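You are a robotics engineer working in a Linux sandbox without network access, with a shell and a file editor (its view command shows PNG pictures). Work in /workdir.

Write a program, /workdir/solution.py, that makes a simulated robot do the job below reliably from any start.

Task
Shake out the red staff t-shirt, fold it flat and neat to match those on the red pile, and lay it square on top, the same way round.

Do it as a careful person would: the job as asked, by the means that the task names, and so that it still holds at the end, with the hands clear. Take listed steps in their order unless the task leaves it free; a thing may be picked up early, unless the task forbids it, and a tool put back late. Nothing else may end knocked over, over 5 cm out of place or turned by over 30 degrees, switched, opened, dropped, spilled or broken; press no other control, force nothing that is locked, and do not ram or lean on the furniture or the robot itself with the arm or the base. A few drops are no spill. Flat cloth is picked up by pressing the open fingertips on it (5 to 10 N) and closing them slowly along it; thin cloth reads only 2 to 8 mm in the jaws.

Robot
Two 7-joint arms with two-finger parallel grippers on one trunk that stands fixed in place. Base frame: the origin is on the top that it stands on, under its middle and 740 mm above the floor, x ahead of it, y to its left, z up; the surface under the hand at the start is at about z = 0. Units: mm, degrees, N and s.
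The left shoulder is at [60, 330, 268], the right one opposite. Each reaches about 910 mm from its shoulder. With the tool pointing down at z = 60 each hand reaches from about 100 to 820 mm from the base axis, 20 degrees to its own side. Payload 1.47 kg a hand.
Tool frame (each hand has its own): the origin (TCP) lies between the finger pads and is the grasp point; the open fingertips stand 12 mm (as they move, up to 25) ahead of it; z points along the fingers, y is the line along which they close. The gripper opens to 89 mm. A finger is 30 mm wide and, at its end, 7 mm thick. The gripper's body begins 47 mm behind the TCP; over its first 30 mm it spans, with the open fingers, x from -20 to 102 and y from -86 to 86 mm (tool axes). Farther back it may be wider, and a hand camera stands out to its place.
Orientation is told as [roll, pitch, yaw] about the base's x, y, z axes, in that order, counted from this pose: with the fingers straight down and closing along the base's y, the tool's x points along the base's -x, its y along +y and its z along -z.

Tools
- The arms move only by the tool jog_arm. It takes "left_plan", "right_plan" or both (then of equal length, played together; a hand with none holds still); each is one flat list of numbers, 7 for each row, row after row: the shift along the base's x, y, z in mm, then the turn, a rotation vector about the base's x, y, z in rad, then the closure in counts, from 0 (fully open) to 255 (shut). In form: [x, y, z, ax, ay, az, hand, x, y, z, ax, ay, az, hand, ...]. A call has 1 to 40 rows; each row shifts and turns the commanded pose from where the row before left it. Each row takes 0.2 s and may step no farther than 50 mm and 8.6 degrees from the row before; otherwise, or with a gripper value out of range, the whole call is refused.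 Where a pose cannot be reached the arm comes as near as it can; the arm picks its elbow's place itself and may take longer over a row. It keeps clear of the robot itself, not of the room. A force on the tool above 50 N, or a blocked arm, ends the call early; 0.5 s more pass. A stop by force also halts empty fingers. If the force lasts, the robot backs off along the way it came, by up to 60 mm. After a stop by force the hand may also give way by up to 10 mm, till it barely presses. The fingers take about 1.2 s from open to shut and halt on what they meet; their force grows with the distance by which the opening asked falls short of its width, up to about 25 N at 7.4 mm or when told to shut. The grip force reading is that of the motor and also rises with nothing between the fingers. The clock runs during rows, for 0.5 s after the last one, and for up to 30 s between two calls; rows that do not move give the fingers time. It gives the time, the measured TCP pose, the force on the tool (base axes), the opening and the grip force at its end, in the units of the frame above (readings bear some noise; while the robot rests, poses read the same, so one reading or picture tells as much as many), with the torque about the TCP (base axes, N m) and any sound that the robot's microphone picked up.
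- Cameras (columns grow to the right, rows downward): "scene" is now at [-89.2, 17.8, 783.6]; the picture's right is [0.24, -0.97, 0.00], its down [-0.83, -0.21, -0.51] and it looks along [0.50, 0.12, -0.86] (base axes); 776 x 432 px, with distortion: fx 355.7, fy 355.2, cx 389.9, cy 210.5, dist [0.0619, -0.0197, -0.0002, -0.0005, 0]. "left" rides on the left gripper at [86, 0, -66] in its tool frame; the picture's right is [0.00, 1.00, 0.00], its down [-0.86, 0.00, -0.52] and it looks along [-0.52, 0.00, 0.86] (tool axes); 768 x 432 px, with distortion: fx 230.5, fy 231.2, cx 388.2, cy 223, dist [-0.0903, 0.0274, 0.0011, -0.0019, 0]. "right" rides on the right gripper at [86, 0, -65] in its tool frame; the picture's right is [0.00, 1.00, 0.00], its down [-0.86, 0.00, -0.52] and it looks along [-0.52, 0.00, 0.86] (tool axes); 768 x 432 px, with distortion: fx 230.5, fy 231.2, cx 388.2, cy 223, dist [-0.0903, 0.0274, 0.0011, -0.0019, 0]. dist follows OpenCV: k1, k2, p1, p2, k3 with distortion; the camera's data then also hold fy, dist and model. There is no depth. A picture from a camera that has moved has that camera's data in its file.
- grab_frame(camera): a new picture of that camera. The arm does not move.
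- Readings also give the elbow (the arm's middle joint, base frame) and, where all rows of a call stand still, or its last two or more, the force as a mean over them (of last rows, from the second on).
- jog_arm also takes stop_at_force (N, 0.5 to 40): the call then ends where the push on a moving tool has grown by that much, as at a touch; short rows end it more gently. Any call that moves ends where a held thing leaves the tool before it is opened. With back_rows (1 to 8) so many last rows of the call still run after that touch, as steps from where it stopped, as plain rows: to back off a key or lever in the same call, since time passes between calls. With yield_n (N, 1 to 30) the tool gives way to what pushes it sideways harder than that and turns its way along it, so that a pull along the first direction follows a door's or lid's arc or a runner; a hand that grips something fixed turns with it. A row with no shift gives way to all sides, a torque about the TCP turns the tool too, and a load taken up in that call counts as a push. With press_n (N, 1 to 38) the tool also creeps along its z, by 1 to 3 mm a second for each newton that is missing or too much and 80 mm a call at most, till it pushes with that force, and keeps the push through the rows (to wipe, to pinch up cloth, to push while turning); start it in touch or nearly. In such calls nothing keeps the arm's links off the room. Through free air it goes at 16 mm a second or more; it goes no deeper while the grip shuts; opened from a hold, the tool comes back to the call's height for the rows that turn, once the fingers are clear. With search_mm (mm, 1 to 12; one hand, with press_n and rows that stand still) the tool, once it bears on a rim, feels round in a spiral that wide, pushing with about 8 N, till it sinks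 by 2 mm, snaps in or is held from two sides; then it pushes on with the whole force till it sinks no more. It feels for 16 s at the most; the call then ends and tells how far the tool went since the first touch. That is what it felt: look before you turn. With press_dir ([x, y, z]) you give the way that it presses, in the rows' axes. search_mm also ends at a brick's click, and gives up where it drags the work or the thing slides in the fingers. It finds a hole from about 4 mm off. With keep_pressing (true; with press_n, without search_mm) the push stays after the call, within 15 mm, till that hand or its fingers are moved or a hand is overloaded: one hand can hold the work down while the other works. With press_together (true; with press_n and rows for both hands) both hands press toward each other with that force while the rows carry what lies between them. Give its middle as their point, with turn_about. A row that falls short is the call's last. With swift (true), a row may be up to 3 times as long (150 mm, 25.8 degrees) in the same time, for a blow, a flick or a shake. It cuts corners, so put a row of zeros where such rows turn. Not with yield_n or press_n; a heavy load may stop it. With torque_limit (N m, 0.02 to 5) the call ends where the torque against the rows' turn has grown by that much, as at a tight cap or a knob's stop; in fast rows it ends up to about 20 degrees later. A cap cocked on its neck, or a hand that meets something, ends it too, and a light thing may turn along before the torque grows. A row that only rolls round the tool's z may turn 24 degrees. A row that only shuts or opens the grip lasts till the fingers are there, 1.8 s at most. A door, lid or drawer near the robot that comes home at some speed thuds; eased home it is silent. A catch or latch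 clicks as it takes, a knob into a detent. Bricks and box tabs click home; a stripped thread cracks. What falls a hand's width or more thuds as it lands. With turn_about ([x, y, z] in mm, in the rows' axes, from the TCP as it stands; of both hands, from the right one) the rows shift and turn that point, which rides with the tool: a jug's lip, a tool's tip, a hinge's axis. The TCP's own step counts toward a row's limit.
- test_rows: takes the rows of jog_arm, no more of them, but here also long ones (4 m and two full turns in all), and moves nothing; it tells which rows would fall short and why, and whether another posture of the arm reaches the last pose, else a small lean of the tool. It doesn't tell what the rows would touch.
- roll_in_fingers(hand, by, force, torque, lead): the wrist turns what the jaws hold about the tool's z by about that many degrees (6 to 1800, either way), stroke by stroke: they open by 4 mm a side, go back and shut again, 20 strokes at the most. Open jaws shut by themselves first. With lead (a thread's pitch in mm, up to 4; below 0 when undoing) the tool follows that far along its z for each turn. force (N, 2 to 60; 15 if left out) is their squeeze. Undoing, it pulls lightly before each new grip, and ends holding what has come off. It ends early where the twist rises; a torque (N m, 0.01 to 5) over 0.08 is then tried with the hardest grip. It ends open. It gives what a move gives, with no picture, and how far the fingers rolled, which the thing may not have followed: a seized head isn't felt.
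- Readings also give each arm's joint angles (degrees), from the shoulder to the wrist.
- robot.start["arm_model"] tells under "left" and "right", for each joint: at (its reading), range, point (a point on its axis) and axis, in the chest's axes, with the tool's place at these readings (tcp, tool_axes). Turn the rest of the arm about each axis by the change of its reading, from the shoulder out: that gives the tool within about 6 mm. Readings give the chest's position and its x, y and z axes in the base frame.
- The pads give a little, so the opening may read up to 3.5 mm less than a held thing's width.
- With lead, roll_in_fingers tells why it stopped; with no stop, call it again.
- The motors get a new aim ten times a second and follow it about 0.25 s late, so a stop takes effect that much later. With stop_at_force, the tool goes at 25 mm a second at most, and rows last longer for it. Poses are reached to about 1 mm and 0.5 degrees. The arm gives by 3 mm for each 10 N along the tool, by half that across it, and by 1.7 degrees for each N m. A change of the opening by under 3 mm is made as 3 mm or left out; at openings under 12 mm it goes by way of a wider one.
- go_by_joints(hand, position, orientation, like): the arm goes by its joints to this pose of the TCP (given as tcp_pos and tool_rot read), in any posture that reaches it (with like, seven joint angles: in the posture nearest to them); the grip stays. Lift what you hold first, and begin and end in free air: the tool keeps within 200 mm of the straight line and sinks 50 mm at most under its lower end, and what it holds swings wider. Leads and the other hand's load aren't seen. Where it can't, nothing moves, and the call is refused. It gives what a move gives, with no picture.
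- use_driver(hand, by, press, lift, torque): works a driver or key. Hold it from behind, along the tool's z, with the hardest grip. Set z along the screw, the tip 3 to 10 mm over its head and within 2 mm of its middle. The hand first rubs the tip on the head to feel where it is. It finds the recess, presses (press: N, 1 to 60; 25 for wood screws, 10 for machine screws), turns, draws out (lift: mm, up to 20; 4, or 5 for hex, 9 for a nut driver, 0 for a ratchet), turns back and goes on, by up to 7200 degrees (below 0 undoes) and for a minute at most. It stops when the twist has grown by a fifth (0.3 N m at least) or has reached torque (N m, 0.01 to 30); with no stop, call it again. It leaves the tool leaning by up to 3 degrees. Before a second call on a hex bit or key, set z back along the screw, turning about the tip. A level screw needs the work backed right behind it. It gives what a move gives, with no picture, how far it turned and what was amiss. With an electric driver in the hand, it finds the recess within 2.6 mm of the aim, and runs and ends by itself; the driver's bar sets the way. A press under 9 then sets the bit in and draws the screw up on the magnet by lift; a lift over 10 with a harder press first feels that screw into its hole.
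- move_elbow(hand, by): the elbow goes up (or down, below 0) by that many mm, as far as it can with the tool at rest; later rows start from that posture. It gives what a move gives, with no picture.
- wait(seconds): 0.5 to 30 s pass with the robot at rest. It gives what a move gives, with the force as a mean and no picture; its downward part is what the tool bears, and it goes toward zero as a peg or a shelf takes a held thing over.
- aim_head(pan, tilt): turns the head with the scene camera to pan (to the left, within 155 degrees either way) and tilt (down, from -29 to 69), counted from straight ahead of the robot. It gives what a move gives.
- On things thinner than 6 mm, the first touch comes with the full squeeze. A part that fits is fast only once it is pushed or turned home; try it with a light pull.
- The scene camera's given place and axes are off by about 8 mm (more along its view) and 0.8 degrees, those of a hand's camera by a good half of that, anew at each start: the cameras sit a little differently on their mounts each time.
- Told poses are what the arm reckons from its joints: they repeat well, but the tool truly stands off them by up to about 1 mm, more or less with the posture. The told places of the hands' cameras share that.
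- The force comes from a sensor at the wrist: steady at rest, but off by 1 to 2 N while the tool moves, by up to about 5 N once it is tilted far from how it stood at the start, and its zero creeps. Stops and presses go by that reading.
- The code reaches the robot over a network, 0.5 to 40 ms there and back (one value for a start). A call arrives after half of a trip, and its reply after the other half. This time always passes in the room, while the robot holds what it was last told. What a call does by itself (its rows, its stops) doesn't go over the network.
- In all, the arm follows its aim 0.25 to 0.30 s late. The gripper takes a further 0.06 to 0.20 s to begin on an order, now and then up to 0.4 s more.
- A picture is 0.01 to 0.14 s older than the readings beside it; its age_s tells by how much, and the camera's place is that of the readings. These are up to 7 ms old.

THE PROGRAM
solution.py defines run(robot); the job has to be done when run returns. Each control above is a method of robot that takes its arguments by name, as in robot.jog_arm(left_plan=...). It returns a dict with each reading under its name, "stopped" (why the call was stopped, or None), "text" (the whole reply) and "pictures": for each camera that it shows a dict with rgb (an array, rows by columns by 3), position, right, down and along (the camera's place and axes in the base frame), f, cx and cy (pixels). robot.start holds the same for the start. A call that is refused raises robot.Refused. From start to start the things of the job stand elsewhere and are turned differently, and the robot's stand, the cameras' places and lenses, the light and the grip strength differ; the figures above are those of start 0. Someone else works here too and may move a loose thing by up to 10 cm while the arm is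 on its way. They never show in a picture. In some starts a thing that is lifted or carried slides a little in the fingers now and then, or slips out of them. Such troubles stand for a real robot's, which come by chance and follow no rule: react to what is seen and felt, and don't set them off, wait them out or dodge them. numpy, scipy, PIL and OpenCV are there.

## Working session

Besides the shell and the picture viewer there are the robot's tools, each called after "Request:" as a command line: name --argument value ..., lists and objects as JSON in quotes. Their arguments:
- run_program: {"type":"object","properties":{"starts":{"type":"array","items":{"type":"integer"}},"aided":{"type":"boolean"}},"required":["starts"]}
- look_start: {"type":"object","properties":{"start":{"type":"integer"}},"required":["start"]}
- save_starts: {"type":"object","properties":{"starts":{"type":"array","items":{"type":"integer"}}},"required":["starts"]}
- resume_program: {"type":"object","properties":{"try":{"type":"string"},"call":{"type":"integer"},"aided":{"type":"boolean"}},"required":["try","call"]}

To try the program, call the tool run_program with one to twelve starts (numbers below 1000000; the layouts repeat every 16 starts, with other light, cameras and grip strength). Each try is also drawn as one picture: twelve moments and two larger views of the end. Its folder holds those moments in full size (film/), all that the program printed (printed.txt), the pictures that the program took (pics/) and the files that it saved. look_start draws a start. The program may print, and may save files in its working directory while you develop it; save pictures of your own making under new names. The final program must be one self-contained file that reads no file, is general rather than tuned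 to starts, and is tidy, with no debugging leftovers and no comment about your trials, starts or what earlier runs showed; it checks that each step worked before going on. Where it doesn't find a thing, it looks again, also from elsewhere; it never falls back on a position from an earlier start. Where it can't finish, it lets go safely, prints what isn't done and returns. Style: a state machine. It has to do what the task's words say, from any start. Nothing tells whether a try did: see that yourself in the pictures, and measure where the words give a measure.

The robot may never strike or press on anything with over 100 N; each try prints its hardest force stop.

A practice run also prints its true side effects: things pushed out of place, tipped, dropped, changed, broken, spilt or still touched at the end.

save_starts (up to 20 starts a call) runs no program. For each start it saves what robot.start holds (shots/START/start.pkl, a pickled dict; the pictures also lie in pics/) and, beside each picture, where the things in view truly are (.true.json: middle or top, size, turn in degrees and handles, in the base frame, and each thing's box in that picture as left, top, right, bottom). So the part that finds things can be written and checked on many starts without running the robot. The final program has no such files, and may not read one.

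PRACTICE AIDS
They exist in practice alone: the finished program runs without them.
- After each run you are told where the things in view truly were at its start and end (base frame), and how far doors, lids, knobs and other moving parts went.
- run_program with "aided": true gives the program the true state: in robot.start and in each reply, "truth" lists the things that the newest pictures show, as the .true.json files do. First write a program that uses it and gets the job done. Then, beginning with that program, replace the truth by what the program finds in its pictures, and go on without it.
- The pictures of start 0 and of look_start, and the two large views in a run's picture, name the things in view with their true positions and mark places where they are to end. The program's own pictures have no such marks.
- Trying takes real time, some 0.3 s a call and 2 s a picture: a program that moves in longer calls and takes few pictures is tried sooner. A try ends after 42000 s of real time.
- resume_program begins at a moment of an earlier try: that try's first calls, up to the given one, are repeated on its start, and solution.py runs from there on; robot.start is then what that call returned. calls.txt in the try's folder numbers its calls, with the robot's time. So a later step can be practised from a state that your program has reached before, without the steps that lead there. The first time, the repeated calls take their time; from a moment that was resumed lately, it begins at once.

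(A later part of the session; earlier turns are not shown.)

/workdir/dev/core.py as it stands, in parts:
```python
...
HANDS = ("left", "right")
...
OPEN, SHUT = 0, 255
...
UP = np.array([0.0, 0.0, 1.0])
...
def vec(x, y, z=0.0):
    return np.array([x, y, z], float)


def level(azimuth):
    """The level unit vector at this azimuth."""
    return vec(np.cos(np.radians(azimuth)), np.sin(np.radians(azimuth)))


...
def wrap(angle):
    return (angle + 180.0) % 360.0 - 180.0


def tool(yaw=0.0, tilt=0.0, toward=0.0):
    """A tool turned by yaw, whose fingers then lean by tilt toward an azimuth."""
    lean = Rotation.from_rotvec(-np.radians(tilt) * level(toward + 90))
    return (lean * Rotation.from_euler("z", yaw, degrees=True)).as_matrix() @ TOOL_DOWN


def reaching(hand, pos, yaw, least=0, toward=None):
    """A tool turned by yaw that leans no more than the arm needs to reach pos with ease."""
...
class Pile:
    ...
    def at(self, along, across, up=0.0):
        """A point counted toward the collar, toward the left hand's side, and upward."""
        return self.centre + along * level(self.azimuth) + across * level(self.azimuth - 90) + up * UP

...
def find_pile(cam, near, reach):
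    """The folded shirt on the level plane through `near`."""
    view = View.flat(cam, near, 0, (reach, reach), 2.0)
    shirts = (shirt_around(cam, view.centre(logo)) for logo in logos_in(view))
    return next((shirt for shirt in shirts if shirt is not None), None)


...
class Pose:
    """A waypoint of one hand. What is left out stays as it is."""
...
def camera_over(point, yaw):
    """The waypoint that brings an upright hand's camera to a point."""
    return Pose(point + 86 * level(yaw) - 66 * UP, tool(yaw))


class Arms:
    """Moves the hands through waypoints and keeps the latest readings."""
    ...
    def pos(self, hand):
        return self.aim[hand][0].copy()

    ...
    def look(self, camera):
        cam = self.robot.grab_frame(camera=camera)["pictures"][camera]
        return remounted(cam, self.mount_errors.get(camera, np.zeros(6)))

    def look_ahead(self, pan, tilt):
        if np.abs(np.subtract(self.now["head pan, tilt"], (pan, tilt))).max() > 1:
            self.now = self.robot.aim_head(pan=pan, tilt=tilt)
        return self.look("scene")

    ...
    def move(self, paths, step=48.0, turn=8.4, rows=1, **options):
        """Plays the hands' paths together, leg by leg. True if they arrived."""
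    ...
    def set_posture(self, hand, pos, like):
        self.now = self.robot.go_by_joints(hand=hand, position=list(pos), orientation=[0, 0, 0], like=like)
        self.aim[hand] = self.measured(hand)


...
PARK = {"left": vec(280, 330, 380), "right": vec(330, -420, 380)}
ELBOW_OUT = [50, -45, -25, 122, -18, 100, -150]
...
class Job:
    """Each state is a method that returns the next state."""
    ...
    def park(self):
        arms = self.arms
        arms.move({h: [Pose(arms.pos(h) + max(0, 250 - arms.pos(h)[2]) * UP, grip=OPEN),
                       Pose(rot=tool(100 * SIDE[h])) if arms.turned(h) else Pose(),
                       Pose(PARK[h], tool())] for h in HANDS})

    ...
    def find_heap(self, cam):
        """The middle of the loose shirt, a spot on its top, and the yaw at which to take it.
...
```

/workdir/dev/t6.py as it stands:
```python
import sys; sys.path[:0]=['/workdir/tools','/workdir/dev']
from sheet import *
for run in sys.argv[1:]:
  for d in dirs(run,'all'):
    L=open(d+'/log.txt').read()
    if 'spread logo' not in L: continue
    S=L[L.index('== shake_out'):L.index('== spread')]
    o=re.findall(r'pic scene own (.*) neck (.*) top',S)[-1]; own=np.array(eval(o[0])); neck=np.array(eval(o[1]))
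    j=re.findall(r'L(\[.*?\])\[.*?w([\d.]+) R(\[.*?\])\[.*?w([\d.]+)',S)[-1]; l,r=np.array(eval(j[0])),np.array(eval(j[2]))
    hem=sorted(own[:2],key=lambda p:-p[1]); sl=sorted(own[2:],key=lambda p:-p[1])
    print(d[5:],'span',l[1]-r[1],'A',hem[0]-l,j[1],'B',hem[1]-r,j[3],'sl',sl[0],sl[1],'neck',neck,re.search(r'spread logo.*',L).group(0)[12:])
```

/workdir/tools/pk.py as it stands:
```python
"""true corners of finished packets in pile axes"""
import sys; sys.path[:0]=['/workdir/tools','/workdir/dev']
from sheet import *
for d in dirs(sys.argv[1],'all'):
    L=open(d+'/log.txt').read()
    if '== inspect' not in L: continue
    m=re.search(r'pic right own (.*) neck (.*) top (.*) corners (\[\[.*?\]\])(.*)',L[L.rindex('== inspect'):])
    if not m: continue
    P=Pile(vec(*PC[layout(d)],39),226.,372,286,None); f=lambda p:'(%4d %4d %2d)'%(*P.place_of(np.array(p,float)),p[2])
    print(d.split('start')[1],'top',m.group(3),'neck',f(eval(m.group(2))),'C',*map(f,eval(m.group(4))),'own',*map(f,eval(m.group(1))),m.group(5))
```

View /workdir/viz/b.png

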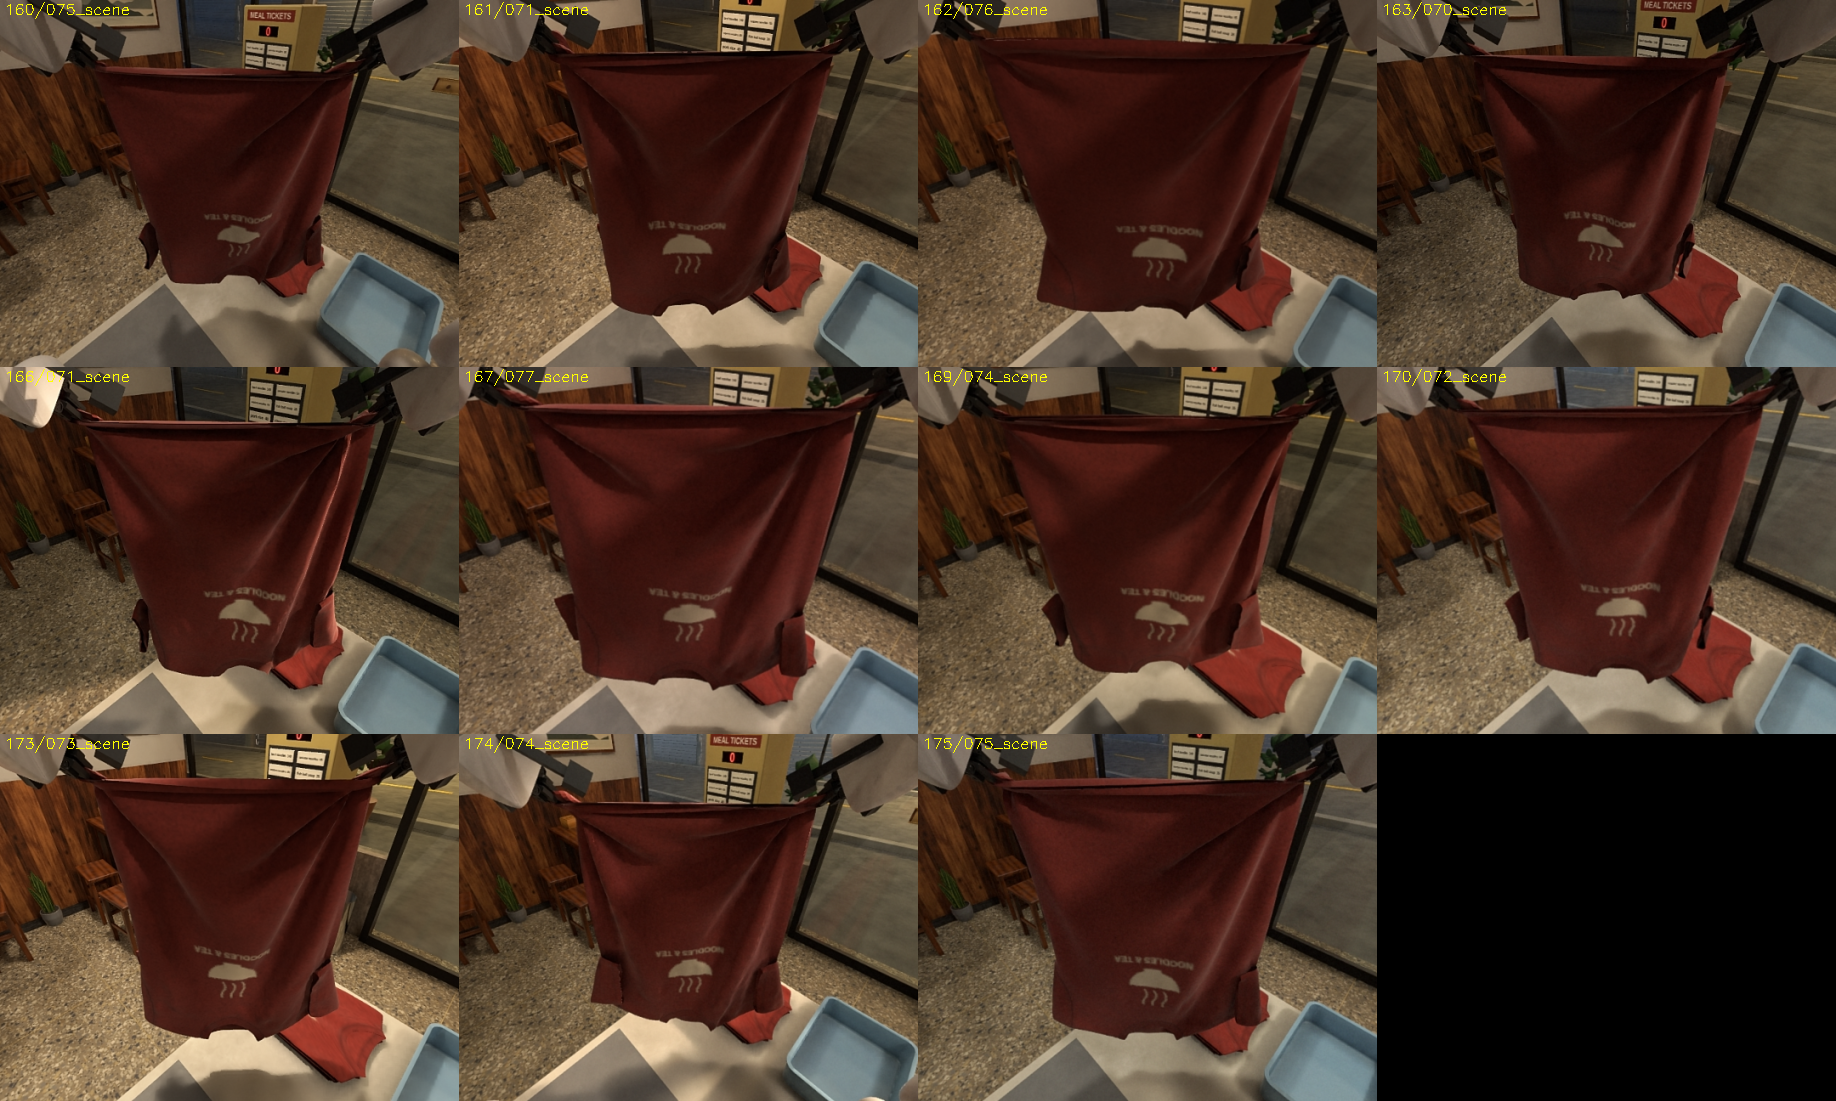

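```bash
cd /workdir
cut -c1-60 runs/025_start166/calls.txt | sed -n '40,62p'; grep -n "" runs/025_start166/log.txt | sed -n '/== shake_out/,/== spread/p' | cut -c1-150; for s in 0 21; do sed -n '/spread logo/,/^half/p' runs/023_start$s/log.txt | cut -c1-150 | tail -11; done
```

```text
40 68.5 s aim_head
41 68.5 s grab_frame
42 72.5 s jog_arm
43 73.8 s aim_head
44 73.8 s grab_frame
45 78.5 s jog_arm
46 81.8 s jog_arm
47 81.8 s grab_frame
48 83.0 s jog_arm
49 84.3 s jog_arm
50 86.9 s jog_arm
51 91.6 s jog_arm
52 92.4 s jog_arm
53 93.2 s jog_arm
54 93.9 s jog_arm
55 94.7 s jog_arm
56 97.2 s jog_arm
57 98.5 s aim_head
58 98.5 s grab_frame
59 100.7 s jog_arm
60 102.0 s aim_head
61 102.0 s grab_frame
62 110.8 s jog_arm
65:== shake_out
66:jog t=91.6 L[330, 179, 758][-53, -16, 79] F[-0.3, 0.0, -0.2] w3.6 R[328, -179, 758][54, -17, -78] F[-0.3, 1.6, -0.6] w5.8 
67:jog t=92.4 L[330, 185, 757][-53, -16, 79] F[0.0, -0.2, -0.4] w3.6 R[328, -185, 758][54, -17, -78] F[-0.2, 1.8, -0.5] w5.8 
68:jog t=93.2 L[330, 192, 757][-53, -16, 79] F[-0.1, -0.8, -0.2] w3.6 R[328, -192, 758][54, -16, -78] F[-0.4, 2.1, -1.0] w5.8 
69:jog t=93.9 L[331, 198, 757][-53, -16, 79] F[-0.3, -1.4, -0.1] w3.6 R[328, -198, 758][54, -16, -78] F[-0.1, 2.7, -0.6] w5.8 
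70:jog t=94.7 L[331, 205, 758][-53, -16, 78] F[-0.3, -2.3, 0.0] w3.6 R[328, -204, 758][54, -16, -78] F[0.1, 3.4, -0.3] w5.8 
71:jog t=97.2 L[330, 205, 757][-53, -16, 79] F[-0.2, -2.2, 0.0] w3.6 R[329, -204, 758][54, -16, -78] F[-0.3, 3.4, -0.9] w5.8 
72:aim t=98.5 L[330, 205, 757][-53, -16, 79] F[-0.2, -2.2, -0.3] w3.6 R[329, -204, 758][54, -16, -78] F[-0.1, 3.8, -0.7] w5.8 
73:  pic scene own [[352, -218, 749], [346, 226, 744], [369, 205, 198], [349, -229, 220]] neck [370, -30, 107] top 758.0 corners [[346, 226, 744], [35
74:open 408 1.0 True
75:== spread
           ~~~~~~~~~~~~^^^^^^^^^^^^^^^
  File "/workdir/dev/core.py", line 503, in stretch
    self.both(lambda h, s: Pose(arms.pos(h) + s * step / 2 * line))
    ~~~~~~~~~^^^^^^^^^^^^^^^^^^^^^^^^^^^^^^^^^^^^^^^^^^^^^^^^^^^^^^
  File "/workdir/dev/core.py", line 479, in both
    return self.arms.carry({h: waypoints(h, SIDE[h]) for h in HANDS}, **options)
           ~~~~~~~~~~~~~~~^^^^^^^^^^^^^^^^^^^^^^^^^^^^^^^^^^^^^^^^^^^^^^^^^^^^^^
  File "/workdir/dev/core.py", line 427, in carry
    raise Setback("the shirt slipped out of the fingers")
core.Setback: the shirt slipped out of the fingers

spread logo 55 129
jog t=125.7 L[354, 87, 26][0, 0, 136] F[-0.2, 0.1, 0.9] w50.8 R[647, -197, 64][0, 0, -43] F[0.1, -0.3, 5.0] w51.1 
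jog t=127.1 L[354, 88, 25][0, 0, 136] F[-0.2, 0.5, 5.2] w50.8 R[647, -197, 64][0, 0, -43] F[-0.2, -0.4, 5.9] w51.1 
jog t=132.9 L[355, 87, 27][0, 0, 136] F[-0.8, 0.4, 6.7] w3.8 R[646, -197, 66][0, 0, -43] F[-0.8, -0.3, 6.0] w4.5 
jog t=135.7 L[273, -17, 458][0, 0, 136] F[0.1, 0.4, -0.6] w3.5 R[564, -300, 459][4, -4, -44] F[-0.4, 0.3, -0.6] w4.5 
jog t=136.5 L[268, -13, 459][0, 0, 136] F[0.0, 0.2, -0.6] w3.5 R[569, -306, 458][4, -4, -44] F[0.1, 0.6, -1.2] w4.5 
jog t=137.2 L[263, -8, 458][0, 0, 136] F[0.2, 0.2, -0.5] w3.5 R[574, -310, 458][4, -4, -44] F[-0.6, 0.3, -0.9] w4.5 
jog t=138.0 L[258, -3, 458][0, 0, 136] F[0.2, -0.1, -0.3] w3.5 R[578, -315, 458][4, -4, -44] F[-0.6, 0.6, -0.9] w4.5 
jog t=138.8 L[253, 2, 458][0, 0, 136] F[0.8, -0.5, -0.5] w3.5 R[583, -319, 459][4, -4, -44] F[-0.8, 1.0, -0.8] w4.5 
jog t=139.6 L[248, 6, 458][0, 0, 136] F[1.8, -1.4, -0.4] w3.5 R[588, -324, 458][4, -4, -44] F[-2.2, 2.1, -0.7] w4.5 
half 234
```

```bash
cd /workdir && sed -n '/== grab/,$p' runs/025_start172/log.txt | cut -c1-170 | sed 's/corners.*//' ; cat dev/t4.py; python dev/t4.py first_corner:left:1 025; python tools/sheet.py viz/b.png 3 raw 0.8 0,0,776,432 025 172,161 first_corner:left:0 first_corner:scene:0 second_corner:scene:0
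```

```text
== grab
  pic scene own [[430, -48, 2], [415, -14, 1], [477, 21, 30], [469, 9, 4]] neck [341, 95, 80] top 142.0 
jog t=28.9 L[280, 330, 380][0, 0, 0] F[0.2, 0.0, -0.1] w88.8 R[386, 34, 298][0, 5, 0] F[-0.1, 0.5, -0.1] w88.8 
  pic right own [[430, -48, 2], [415, -14, 1], [477, 21, 30], [469, 9, 4]] neck [341, 95, 80] top 142.0 
heap [367.  45.  55.] [319.  77.  55.] 28
jog t=33.6 L[280, 330, 380][0, 0, 0] F[0.1, 0.1, 0.0] w88.8 R[319, 77, 97][0, 0, 28] F[-0.1, 0.1, 0.4] w7.3 
== first_corner
jog t=40.5 L[260, 400, 149][-50, -8, 4] F[0.1, 0.0, -0.1] w60.8 R[290, 40, 798][66, 32, -59] F[0.3, -0.1, -1.3] w6.8 
  pic left own [[263, 6, 303], [361, 94, 248], [324, 136, 425], [297, 25, 548]] neck [323, 49, 733] top 808.0 
hang [362.  55. 257.] 545
jog t=44.7 L[281, 350, 250][0, 0, 90] F[0.2, -0.1, -0.1] w60.8 R[473, -190, 333][8, 6, -79] F[-0.4, 0.4, -1.3] w6.8 
  pic scene own [[205, 9, 3], [299, 136, 5], [421, -26, 1], [424, -239, 71]] neck [472, -219, 258] top 335.0 
trailing [272.  79.   5.] -48
jog t=46.6 L[261, 90, 124][0, 0, 132] F[0.2, -0.1, -0.2] w60.8 R[472, -189, 332][8, 6, -80] F[-0.1, 0.3, -0.7] w6.8 
  pic left own [[205, 9, 3], [299, 136, 5], [421, -26, 1], [412, -236, 73]] neck [471, -219, 258] top 335.0 
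tip [211.  96.   5.] -49
jog t=47.8 L[226, 80, 26][0, 0, 131] F[0.2, 0.1, -0.2] w60.8 R[472, -189, 333][8, 6, -80] F[-0.2, 0.7, -0.6] w6.8 
jog t=49.1 L[227, 80, 24][0, 0, 131] F[-1.4, 2.1, 7.0] w61.6 R[472, -189, 333][8, 6, -80] F[-0.1, 0.7, -0.7] w6.8 
jog t=52.2 L[229, 80, 28][0, 0, 131] F[2.8, 3.0, 6.3] w4.1 R[472, -189, 333][8, 6, -80] F[-0.2, 1.0, -0.6] w6.8 
jog t=54.7 L[297, 101, 247][0, 0, 130] F[0.3, -0.5, -0.3] w4.1 R[399, -220, 478][0, 0, 0] F[0.0, 0.3, -1.3] w6.8 
== second_corner
jog t=57.0 L[438, 223, 617][-21, 5, 89] F[0.6, -0.1, -0.6] w4.1 R[439, -220, 668][10, -33, -3] F[-0.4, 0.4, -1.0] w6.8 
jog t=57.8 L[438, 233, 616][-21, 5, 89] F[0.2, -0.1, -0.6] w4.1 R[439, -229, 669][10, -33, -3] F[-0.1, 0.6, -0.5] w6.8 
jog t=58.5 L[438, 243, 616][-21, 5, 89] F[0.4, -0.3, -0.4] w4.1 R[440, -239, 670][10, -33, -3] F[0.0, 0.2, -1.3] w6.8 
jog t=59.2 L[438, 253, 614][-21, 5, 89] F[0.1, -0.5, -0.5] w4.1 R[439, -249, 671][10, -33, -3] F[0.1, 0.7, -1.0] w6.8 
jog t=59.9 L[438, 263, 613][-21, 5, 89] F[0.3, -0.5, -0.4] w4.1 R[439, -259, 672][10, -33, -3] F[0.0, 1.1, -1.0] w6.8 
jog t=60.6 L[438, 272, 612][-21, 5, 89] F[0.1, -1.1, -0.3] w4.1 R[439, -268, 673][10, -33, -3] F[0.1, 1.0, -0.8] w6.8 
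jog t=61.5 L[438, 282, 611][-21, 5, 89] F[0.0, -2.8, -0.3] w4.1 R[439, -277, 674][11, -32, -4] F[-0.3, 3.6, -1.3] w6.8 
aim t=62.7 L[438, 282, 610][-21, 5, 89] F[-0.2, -2.8, -0.4] w4.1 R[439, -277, 675][11, -32, -4] F[0.0, 2.9, -1.2] w6.8 
  pic scene own [[423, 124, 343], [438, 278, 521], [473, -195, 272], [509, -343, 437]] neck [488, -293, 625] top 690.0 
curtain 555 (array([425., 106., 371.]), 'depth', 242)
jog t=63.5 L[413, 269, 575][-18, 5, 89] F[-0.4, -1.3, -0.3] w4.1 R[439, -278, 675][11, -32, -4] F[0.1, 1.7, -1.4] w6.8 
aim t=64.7 L[413, 269, 576][-18, 5, 89] F[0.4, -1.5, -0.4] w4.1 R[439, -278, 675][11, -32, -4] F[-0.1, 1.6, -1.4] w6.8 
  pic scene own [[406, 98, 312], [414, 268, 482], [472, -227, 265], [507, -349, 439]] neck [487, -294, 626] top 690.0 
import sys; sys.path[:0]=['/workdir/tools','/workdir/dev']
from sheet import *
ims=[]
st,camn,idx=sys.argv[1].split(':')
for run in sys.argv[2:]:
  for d in dirs(run,'all'):
    L=open(d+'/log.txt').read().split('== '+st)
    if len(L)<2: continue
    L=L[1]
    m=re.search(r'pic '+camn+r'( own (.*) neck (.*) top.*)?\ntip \[(.*?)\] (\S+)',L)
    if not m: continue
    tip=np.array(m.group(4).split(),float); mid=tip+45*level(-48 if camn=='left' else -20)
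    v=View(load(pick(d,sys.argv[1])),mid,level(0),level(-90),(100,100),1/1.6)
    g=v.rgb-4; g=g*(200/np.percentile(g[...,0][v.red],95)) if v.red.any() else g
    im=np.clip(g,0,255).astype(np.uint8)[::-1,:,::-1].copy()
    px=lambda p:(int((100-(p-mid)[1])*1.6),int((100-(p-mid)[0])*1.6))
    cv2.drawMarker(im,px(tip+22*level(float(m.group(5)))),(0,255,0),0,10)
    if m.group(2):
        for k,c in enumerate(eval(m.group(2))): cv2.drawMarker(im,px(np.array(c,float)),[(255,0,0),(255,255,0),(0,0,0),(0,0,0)][k],1,8)
    cv2.putText(im,d[5:].replace('_start','/'),(4,14),0,0.5,(255,0,0),1); ims.append(im)
sheet(ims,6,'viz/a.png')
(642, 1926, 3)Traceback (most recent call last):
  File "/workdir/tools/sheet.py", line 32, in <module>
    sheet(ims,int(cols),out)
    ~~~~~^^^^^^^^^^^^^^^^^^^
  File "/workdir/tools/pv.py", line 18, in sheet
    for k,i in enumerate(ims): M[k//cols*H:k//cols*H+H,k%cols*W:k%cols*W+W]=i
                               ~^^^^^^^^^^^^^^^^^^^^^^^^^^^^^^^^^^^^^^^^^^^
ValueError: could not broadcast input array from shape (346,621,3) into shape (346,614,3)
```

View /workdir/viz/a.png

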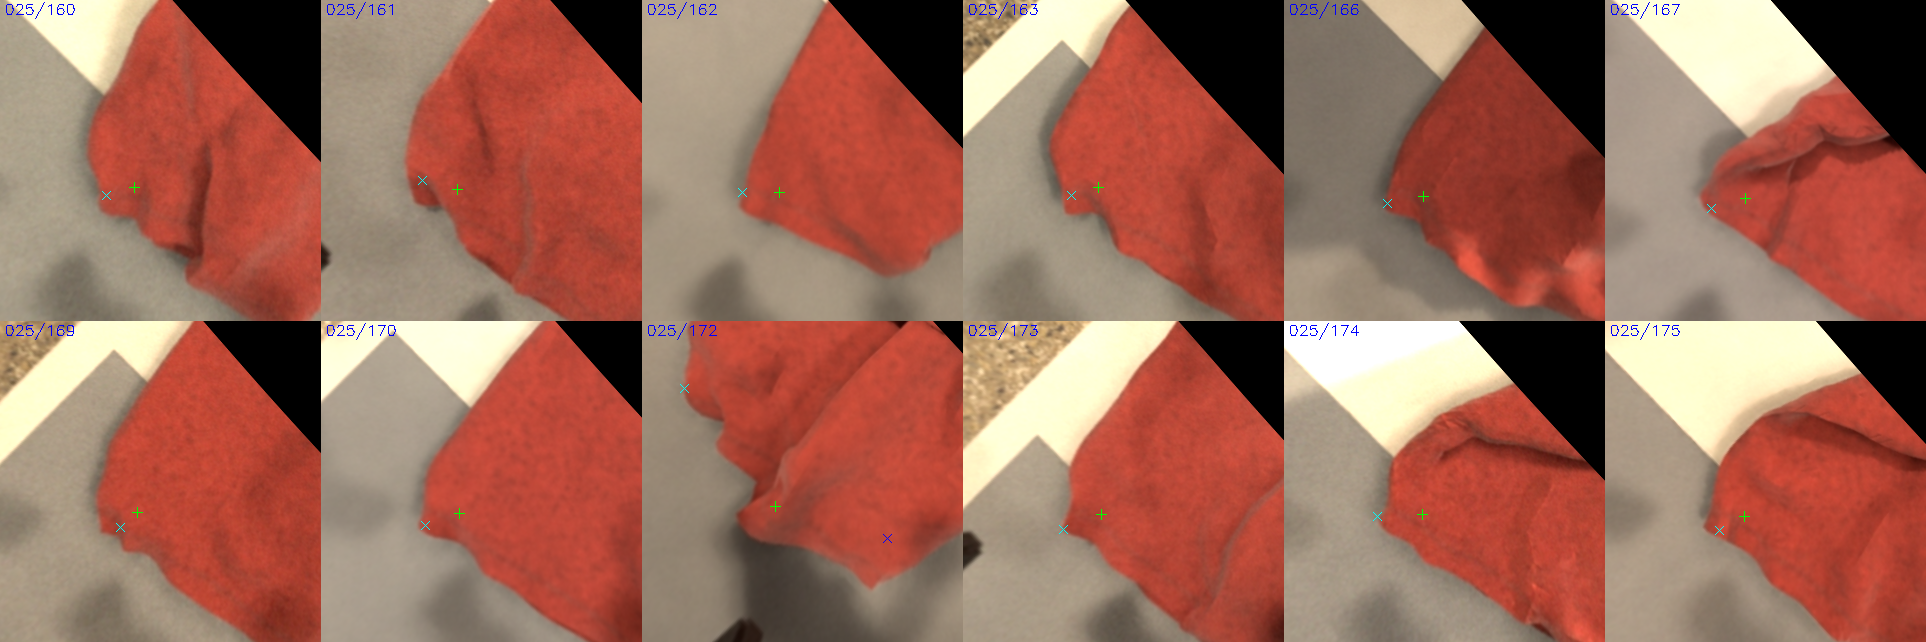

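View /workdir/viz/b.png

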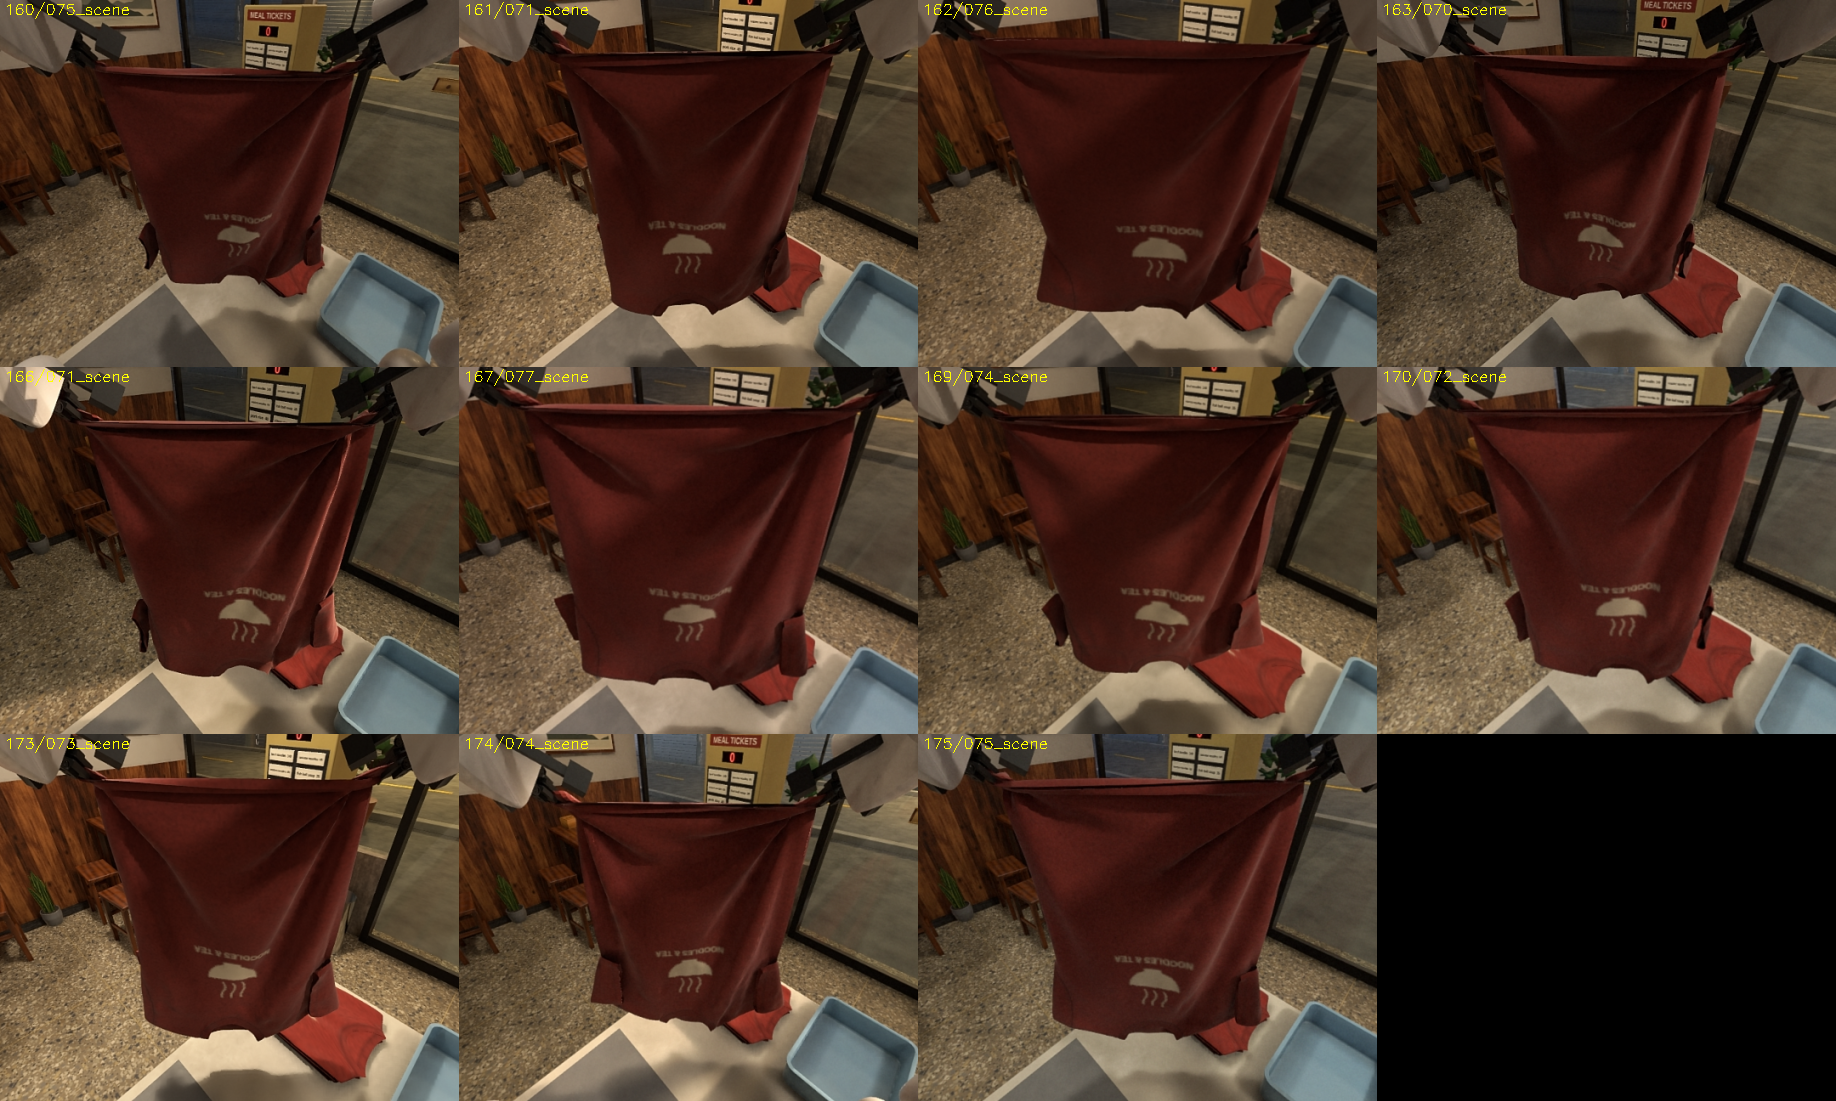

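```bash
cd /workdir && grep "t=63.5" runs/025_start172/log.txt; tail -8 runs/025_start172/calls.txt; grep -c "" runs/025_start172/calls.txt; python - <<'EOF'
import sys; sys.path[:0]=['/workdir/tools','/workdir/dev']
from core import *
span=555; depth=242; aside=176
def curtain(x, left_y, z):
    ends = {"left": vec(x, left_y, z), "right": vec(x, left_y - np.sqrt(span ** 2 - 50 ** 2), z + 50)}
    return {h: Pose(ends[h], reaching(h, ends[h], yaw)) for h, yaw in (("left", 90), ("right", 0))}
for x,z in ((240, 90), (195, 30), (260, -10), (520, -185)):
    c=curtain(x,aside,depth+z); print(c['left'].pos,c['right'].pos)
EOF
python tools/sheet.py viz/b.png 3 raw 0.8 0,0,768,432 025 172,161 first_corner:left:0 first_corner:scene:0 second_corner:scene:0
```

```text
jog t=63.5 L[413, 269, 575][-18, 5, 89] F[-0.4, -1.3, -0.3] w4.1 R[439, -278, 675][11, -32, -4] F[0.1, 1.7, -1.4] w6.8 
37 59.9 s jog_arm
38 60.6 s jog_arm
39 61.5 s jog_arm
40 62.7 s aim_head
41 62.7 s grab_frame
42 63.5 s jog_arm
43 64.7 s aim_head
44 64.7 s grab_frame
44
[240. 176. 332.] [ 240.         -376.74315916  382.        ]
[195. 176. 272.] [ 195.         -376.74315916  322.        ]
[260. 176. 232.] [ 260.         -376.74315916  282.        ]
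[520. 176.  57.] [ 520.         -376.74315916  107.        ]
(692, 1842, 3)
```

View /workdir/viz/b.png

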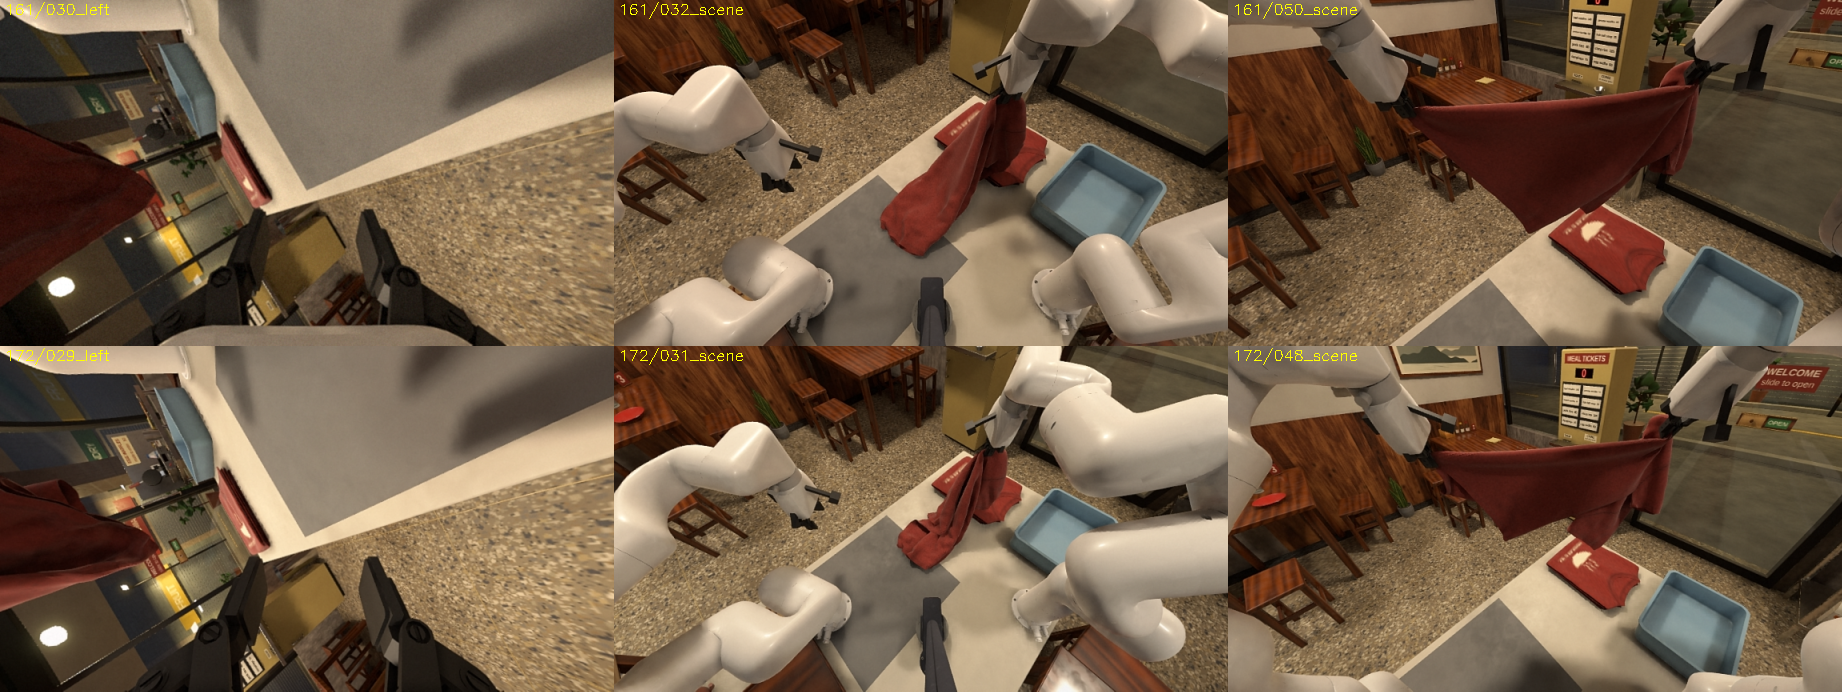

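```bash
cd /workdir && python dev/build.py dev && cp solution.py dev/last_dev.py && cat > solution.py <<'EOF'
import sys
sys.path[:0]=['/workdir/dev','/workdir/tools']
from core import *
def run(robot):
    a=Arms(robot); a.grip={h:SHUT for h in HANDS}
    s=robot.start
    print({k:s[k] for k in s if 'joint' in k or 'elbow' in k})
    print([(j['range']) for j in s['arm_model']['right']['joints']] if 'arm_model' in s and isinstance(s['arm_model']['right'],dict) and 'joints' in s['arm_model']['right'] else '')
    span=555; depth=242; aside=176
    def curtain(x, left_y, z):
        ends = {"left": vec(x, left_y, z), "right": vec(x, left_y - np.sqrt(span ** 2 - 50 ** 2), z + 50)}
        return {h: Pose(ends[h], reaching(h, ends[h], yaw)) for h, yaw in (("left", 90), ("right", 0))}
    c=curtain(240,aside,depth+90)
    print(a.move(c)); print(a.now['text']); print(a.now['stopped'])
    print(robot.move_elbow(hand='right',by=-100)['text'])
EOF
```

```text
(no output)
```

Request:
resume_program --try "025_start172" --call 41 --aided true

```text
start 172: the program ran to its end; ended at 64 s after 2 calls; force stops 0; side effects: staff shirt is still touched; picture: runs/026_start172/film.png
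truly, at the start (base frame, mm): red staff t-shirt middle [375.0, 44.0, 46.0], its own corners (two of the hem, then the upper outer ends) [[430.0, -48.0, 2.0], [415.0, -14.0, 1.0], [477.0, 21.0, 30.0], [469.0, 9.0, 4.0]], the middle of its top edge [341.0, 95.0, 80.0], 12% lying open; folded staff t-shirt middle [574.0, -229.0, 29.0], turned 136.0 degrees; folded staff t-shirt middle [573.0, -236.0, 9.0], turned 134.0 degrees; laundry basket middle [322.0, -499.0, 45.0], turned 135.0 degrees
truly, at the end (base frame, mm): red staff t-shirt middle [452.0, -119.0, 508.0], its own corners (two of the hem, then the upper outer ends) [[398.0, 97.0, 313.0], [410.0, 264.0, 484.0], [474.0, -227.0, 266.0], [509.0, -350.0, 439.0]], the middle of its top edge [488.0, -294.0, 626.0], 13% lying open
{'left_joint angles': [27.9, -16.4, -15.0, 73.3, -3.6, 100.9, -78.7], 'left_elbow': [36.0, 358.1, 563.1], 'right_joint angles': [173.0, 17.3, -174.0, 68.4, 11.0, 95.7, -175.8], 'right_elbow': [24.0, -320.1, 563.2]}

False
time: 63.5
left_tcp_pos: [413.1, 268.9, 575.6]
left_tool_rot: [-18.6, 4.8, 89.4]
left_force: [-0.4, -1.2, -0.4]
left_moment: [-0.07, -0.06, 0.03]
left_width: 4.1
left_gripper_force: 27.6
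left_joint angles: [27.9, -23.3, -11.4, 85.3, -5.2, 98.3, -74.8]
left_elbow: [4.0, 371.0, 558.0]
right_tcp_pos: [438.8, -278.1, 674.9]
right_tool_rot: [10.7, -32.4, -3.7]
right_force: [0.1, 1.6, -1.4]
right_moment: [-0.02, 0.01, -0.1]
right_width: 6.8
right_gripper_force: 20.7
right_joint angles: [173.0, 17.3, -174.1, 68.4, 11.0, 95.7, -175.9]
right_elbow: [24.0, -320.1, 563.2]
right hand out of reach, approached as far as the arm can: row 1 (row 1: joint 1, 3, 7 at its end (1 is at the shoulder); short by 47.0 mm and 4.0 degrees)
left joints allow a turn about the tool's z of: [110.0, -270.0]
right joints allow a turn about the tool's z of: [360.0, 0.0]
chest position: [-0.2, 0.1, 268.1]
chest axes: [[1.0, 0.0, 0.0], [0.0, 1.0, 0.0], [0.0, 0.0, 1.0]]
head pan, tilt: [0.0, 35.9]
None
time: 64.3
left_tcp_pos: [413.2, 269.0, 575.9]
left_tool_rot: [-18.5, 4.9, 89.4]
left_force: [0.3, -1.5, -0.3]
left_moment: [-0.01, 0.03, 0.04]
left_width: 4.1
left_gripper_force: 27.5
left_joint angles: [27.9, -23.2, -11.5, 85.2, -5.1, 98.4, -74.8]
left_elbow: [4.9, 370.9, 558.0]
right_tcp_pos: [438.7, -277.7, 675.0]
right_tool_rot: [10.7, -32.5, -3.6]
right_force: [0.0, 1.6, -1.2]
right_moment: [-0.03, 0.01, -0.1]
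right_width: 6.8
right_gripper_force: 20.1
right_joint angles: [173.0, 17.3, -174.0, 68.4, 11.0, 95.7, -175.9]
right_elbow: [24.0, -320.1, 563.2]
right hand out of reach, approached as far as the arm can: row 1
chest position: [-0.2, 0.1, 268.1]
chest axes: [[1.0, 0.0, 0.0], [0.0, 1.0, 0.0], [0.0, 0.0, 1.0]]
head pan, tilt: [0.0, 35.9]
```

```bash
cd /workdir && cat > solution.py <<'EOF'
import sys
sys.path[:0]=['/workdir/dev','/workdir/tools']
from core import *
def run(robot):
    j=Job(robot); a=j.arms
    J=lambda h='right':np.round(a.now[h+'_joint angles']).astype(int).tolist()
    print('start',J(),J('left'))
    for hand in HANDS:
        if abs(a.now[hand + "_joint angles"][0] - ELBOW_OUT[0]) > 50: a.set_posture(hand, PARK[hand], ELBOW_OUT)
    j.park(); print('park',J(),J('left'))
    rough=find_pile(a.look_ahead(0,55), vec(450, 0, 35), 550); j.pile=rough
    for along, across, up, turn in ((0, 110, 340, 90), (-130, 0, 300, 0), (-60, -60, 300, -90), (-110, 50, 220, 45)):
        a.move({"right": camera_over(rough.at(along, across, up), wrap(rough.azimuth) + turn)}); print(' cal',J())
    a.move({"right": Pose(rough.at(0, 0, 80))}); j.park(); print('park',J())
    m,_,_=j.find_heap(a.look_ahead(0,55))
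    a.move({"right": Pose(vec(*m[:2], 300), tool(0, -5), OPEN)}); print('hover',J())
    _,spot,yaw=j.find_heap(a.look('right'))
    for y,turn in ((yaw,-80),(0,-80-yaw)):
        a.set_posture('right',PARK['right'],ELBOW_OUT); print('reset',J())
        a.move({"right": Pose(vec(*m[:2], 300), tool(0, -5), OPEN)}); print('hover',J())
        a.move({"right": Pose(vec(*spot[:2], 170), tool(y))}); print('spot',round(y),J())
        a.move({'left':Pose(vec(260,400,300))})
        top = vec(290, 40, 800); start = vec(225, 85, 560); end = start + 370 * level(-48) - 225 * UP
        for p in [Pose(vec(*spot[:2], 400)), Pose(vec(300, 40, 500), tool(turn)),Pose(top, tool(turn, 70, 45))]+[Pose(p, reaching("right", p, turn, least, 45)) for p, least in ((start + 40 * UP, 50), (start, 45), (end, 10))]+[Pose(vec(400, -220, 480), tool())]:
            ok=a.move({'right':p}); print('  ',p.pos.round(),ok,J())
EOF
```

```text
(no output)
```

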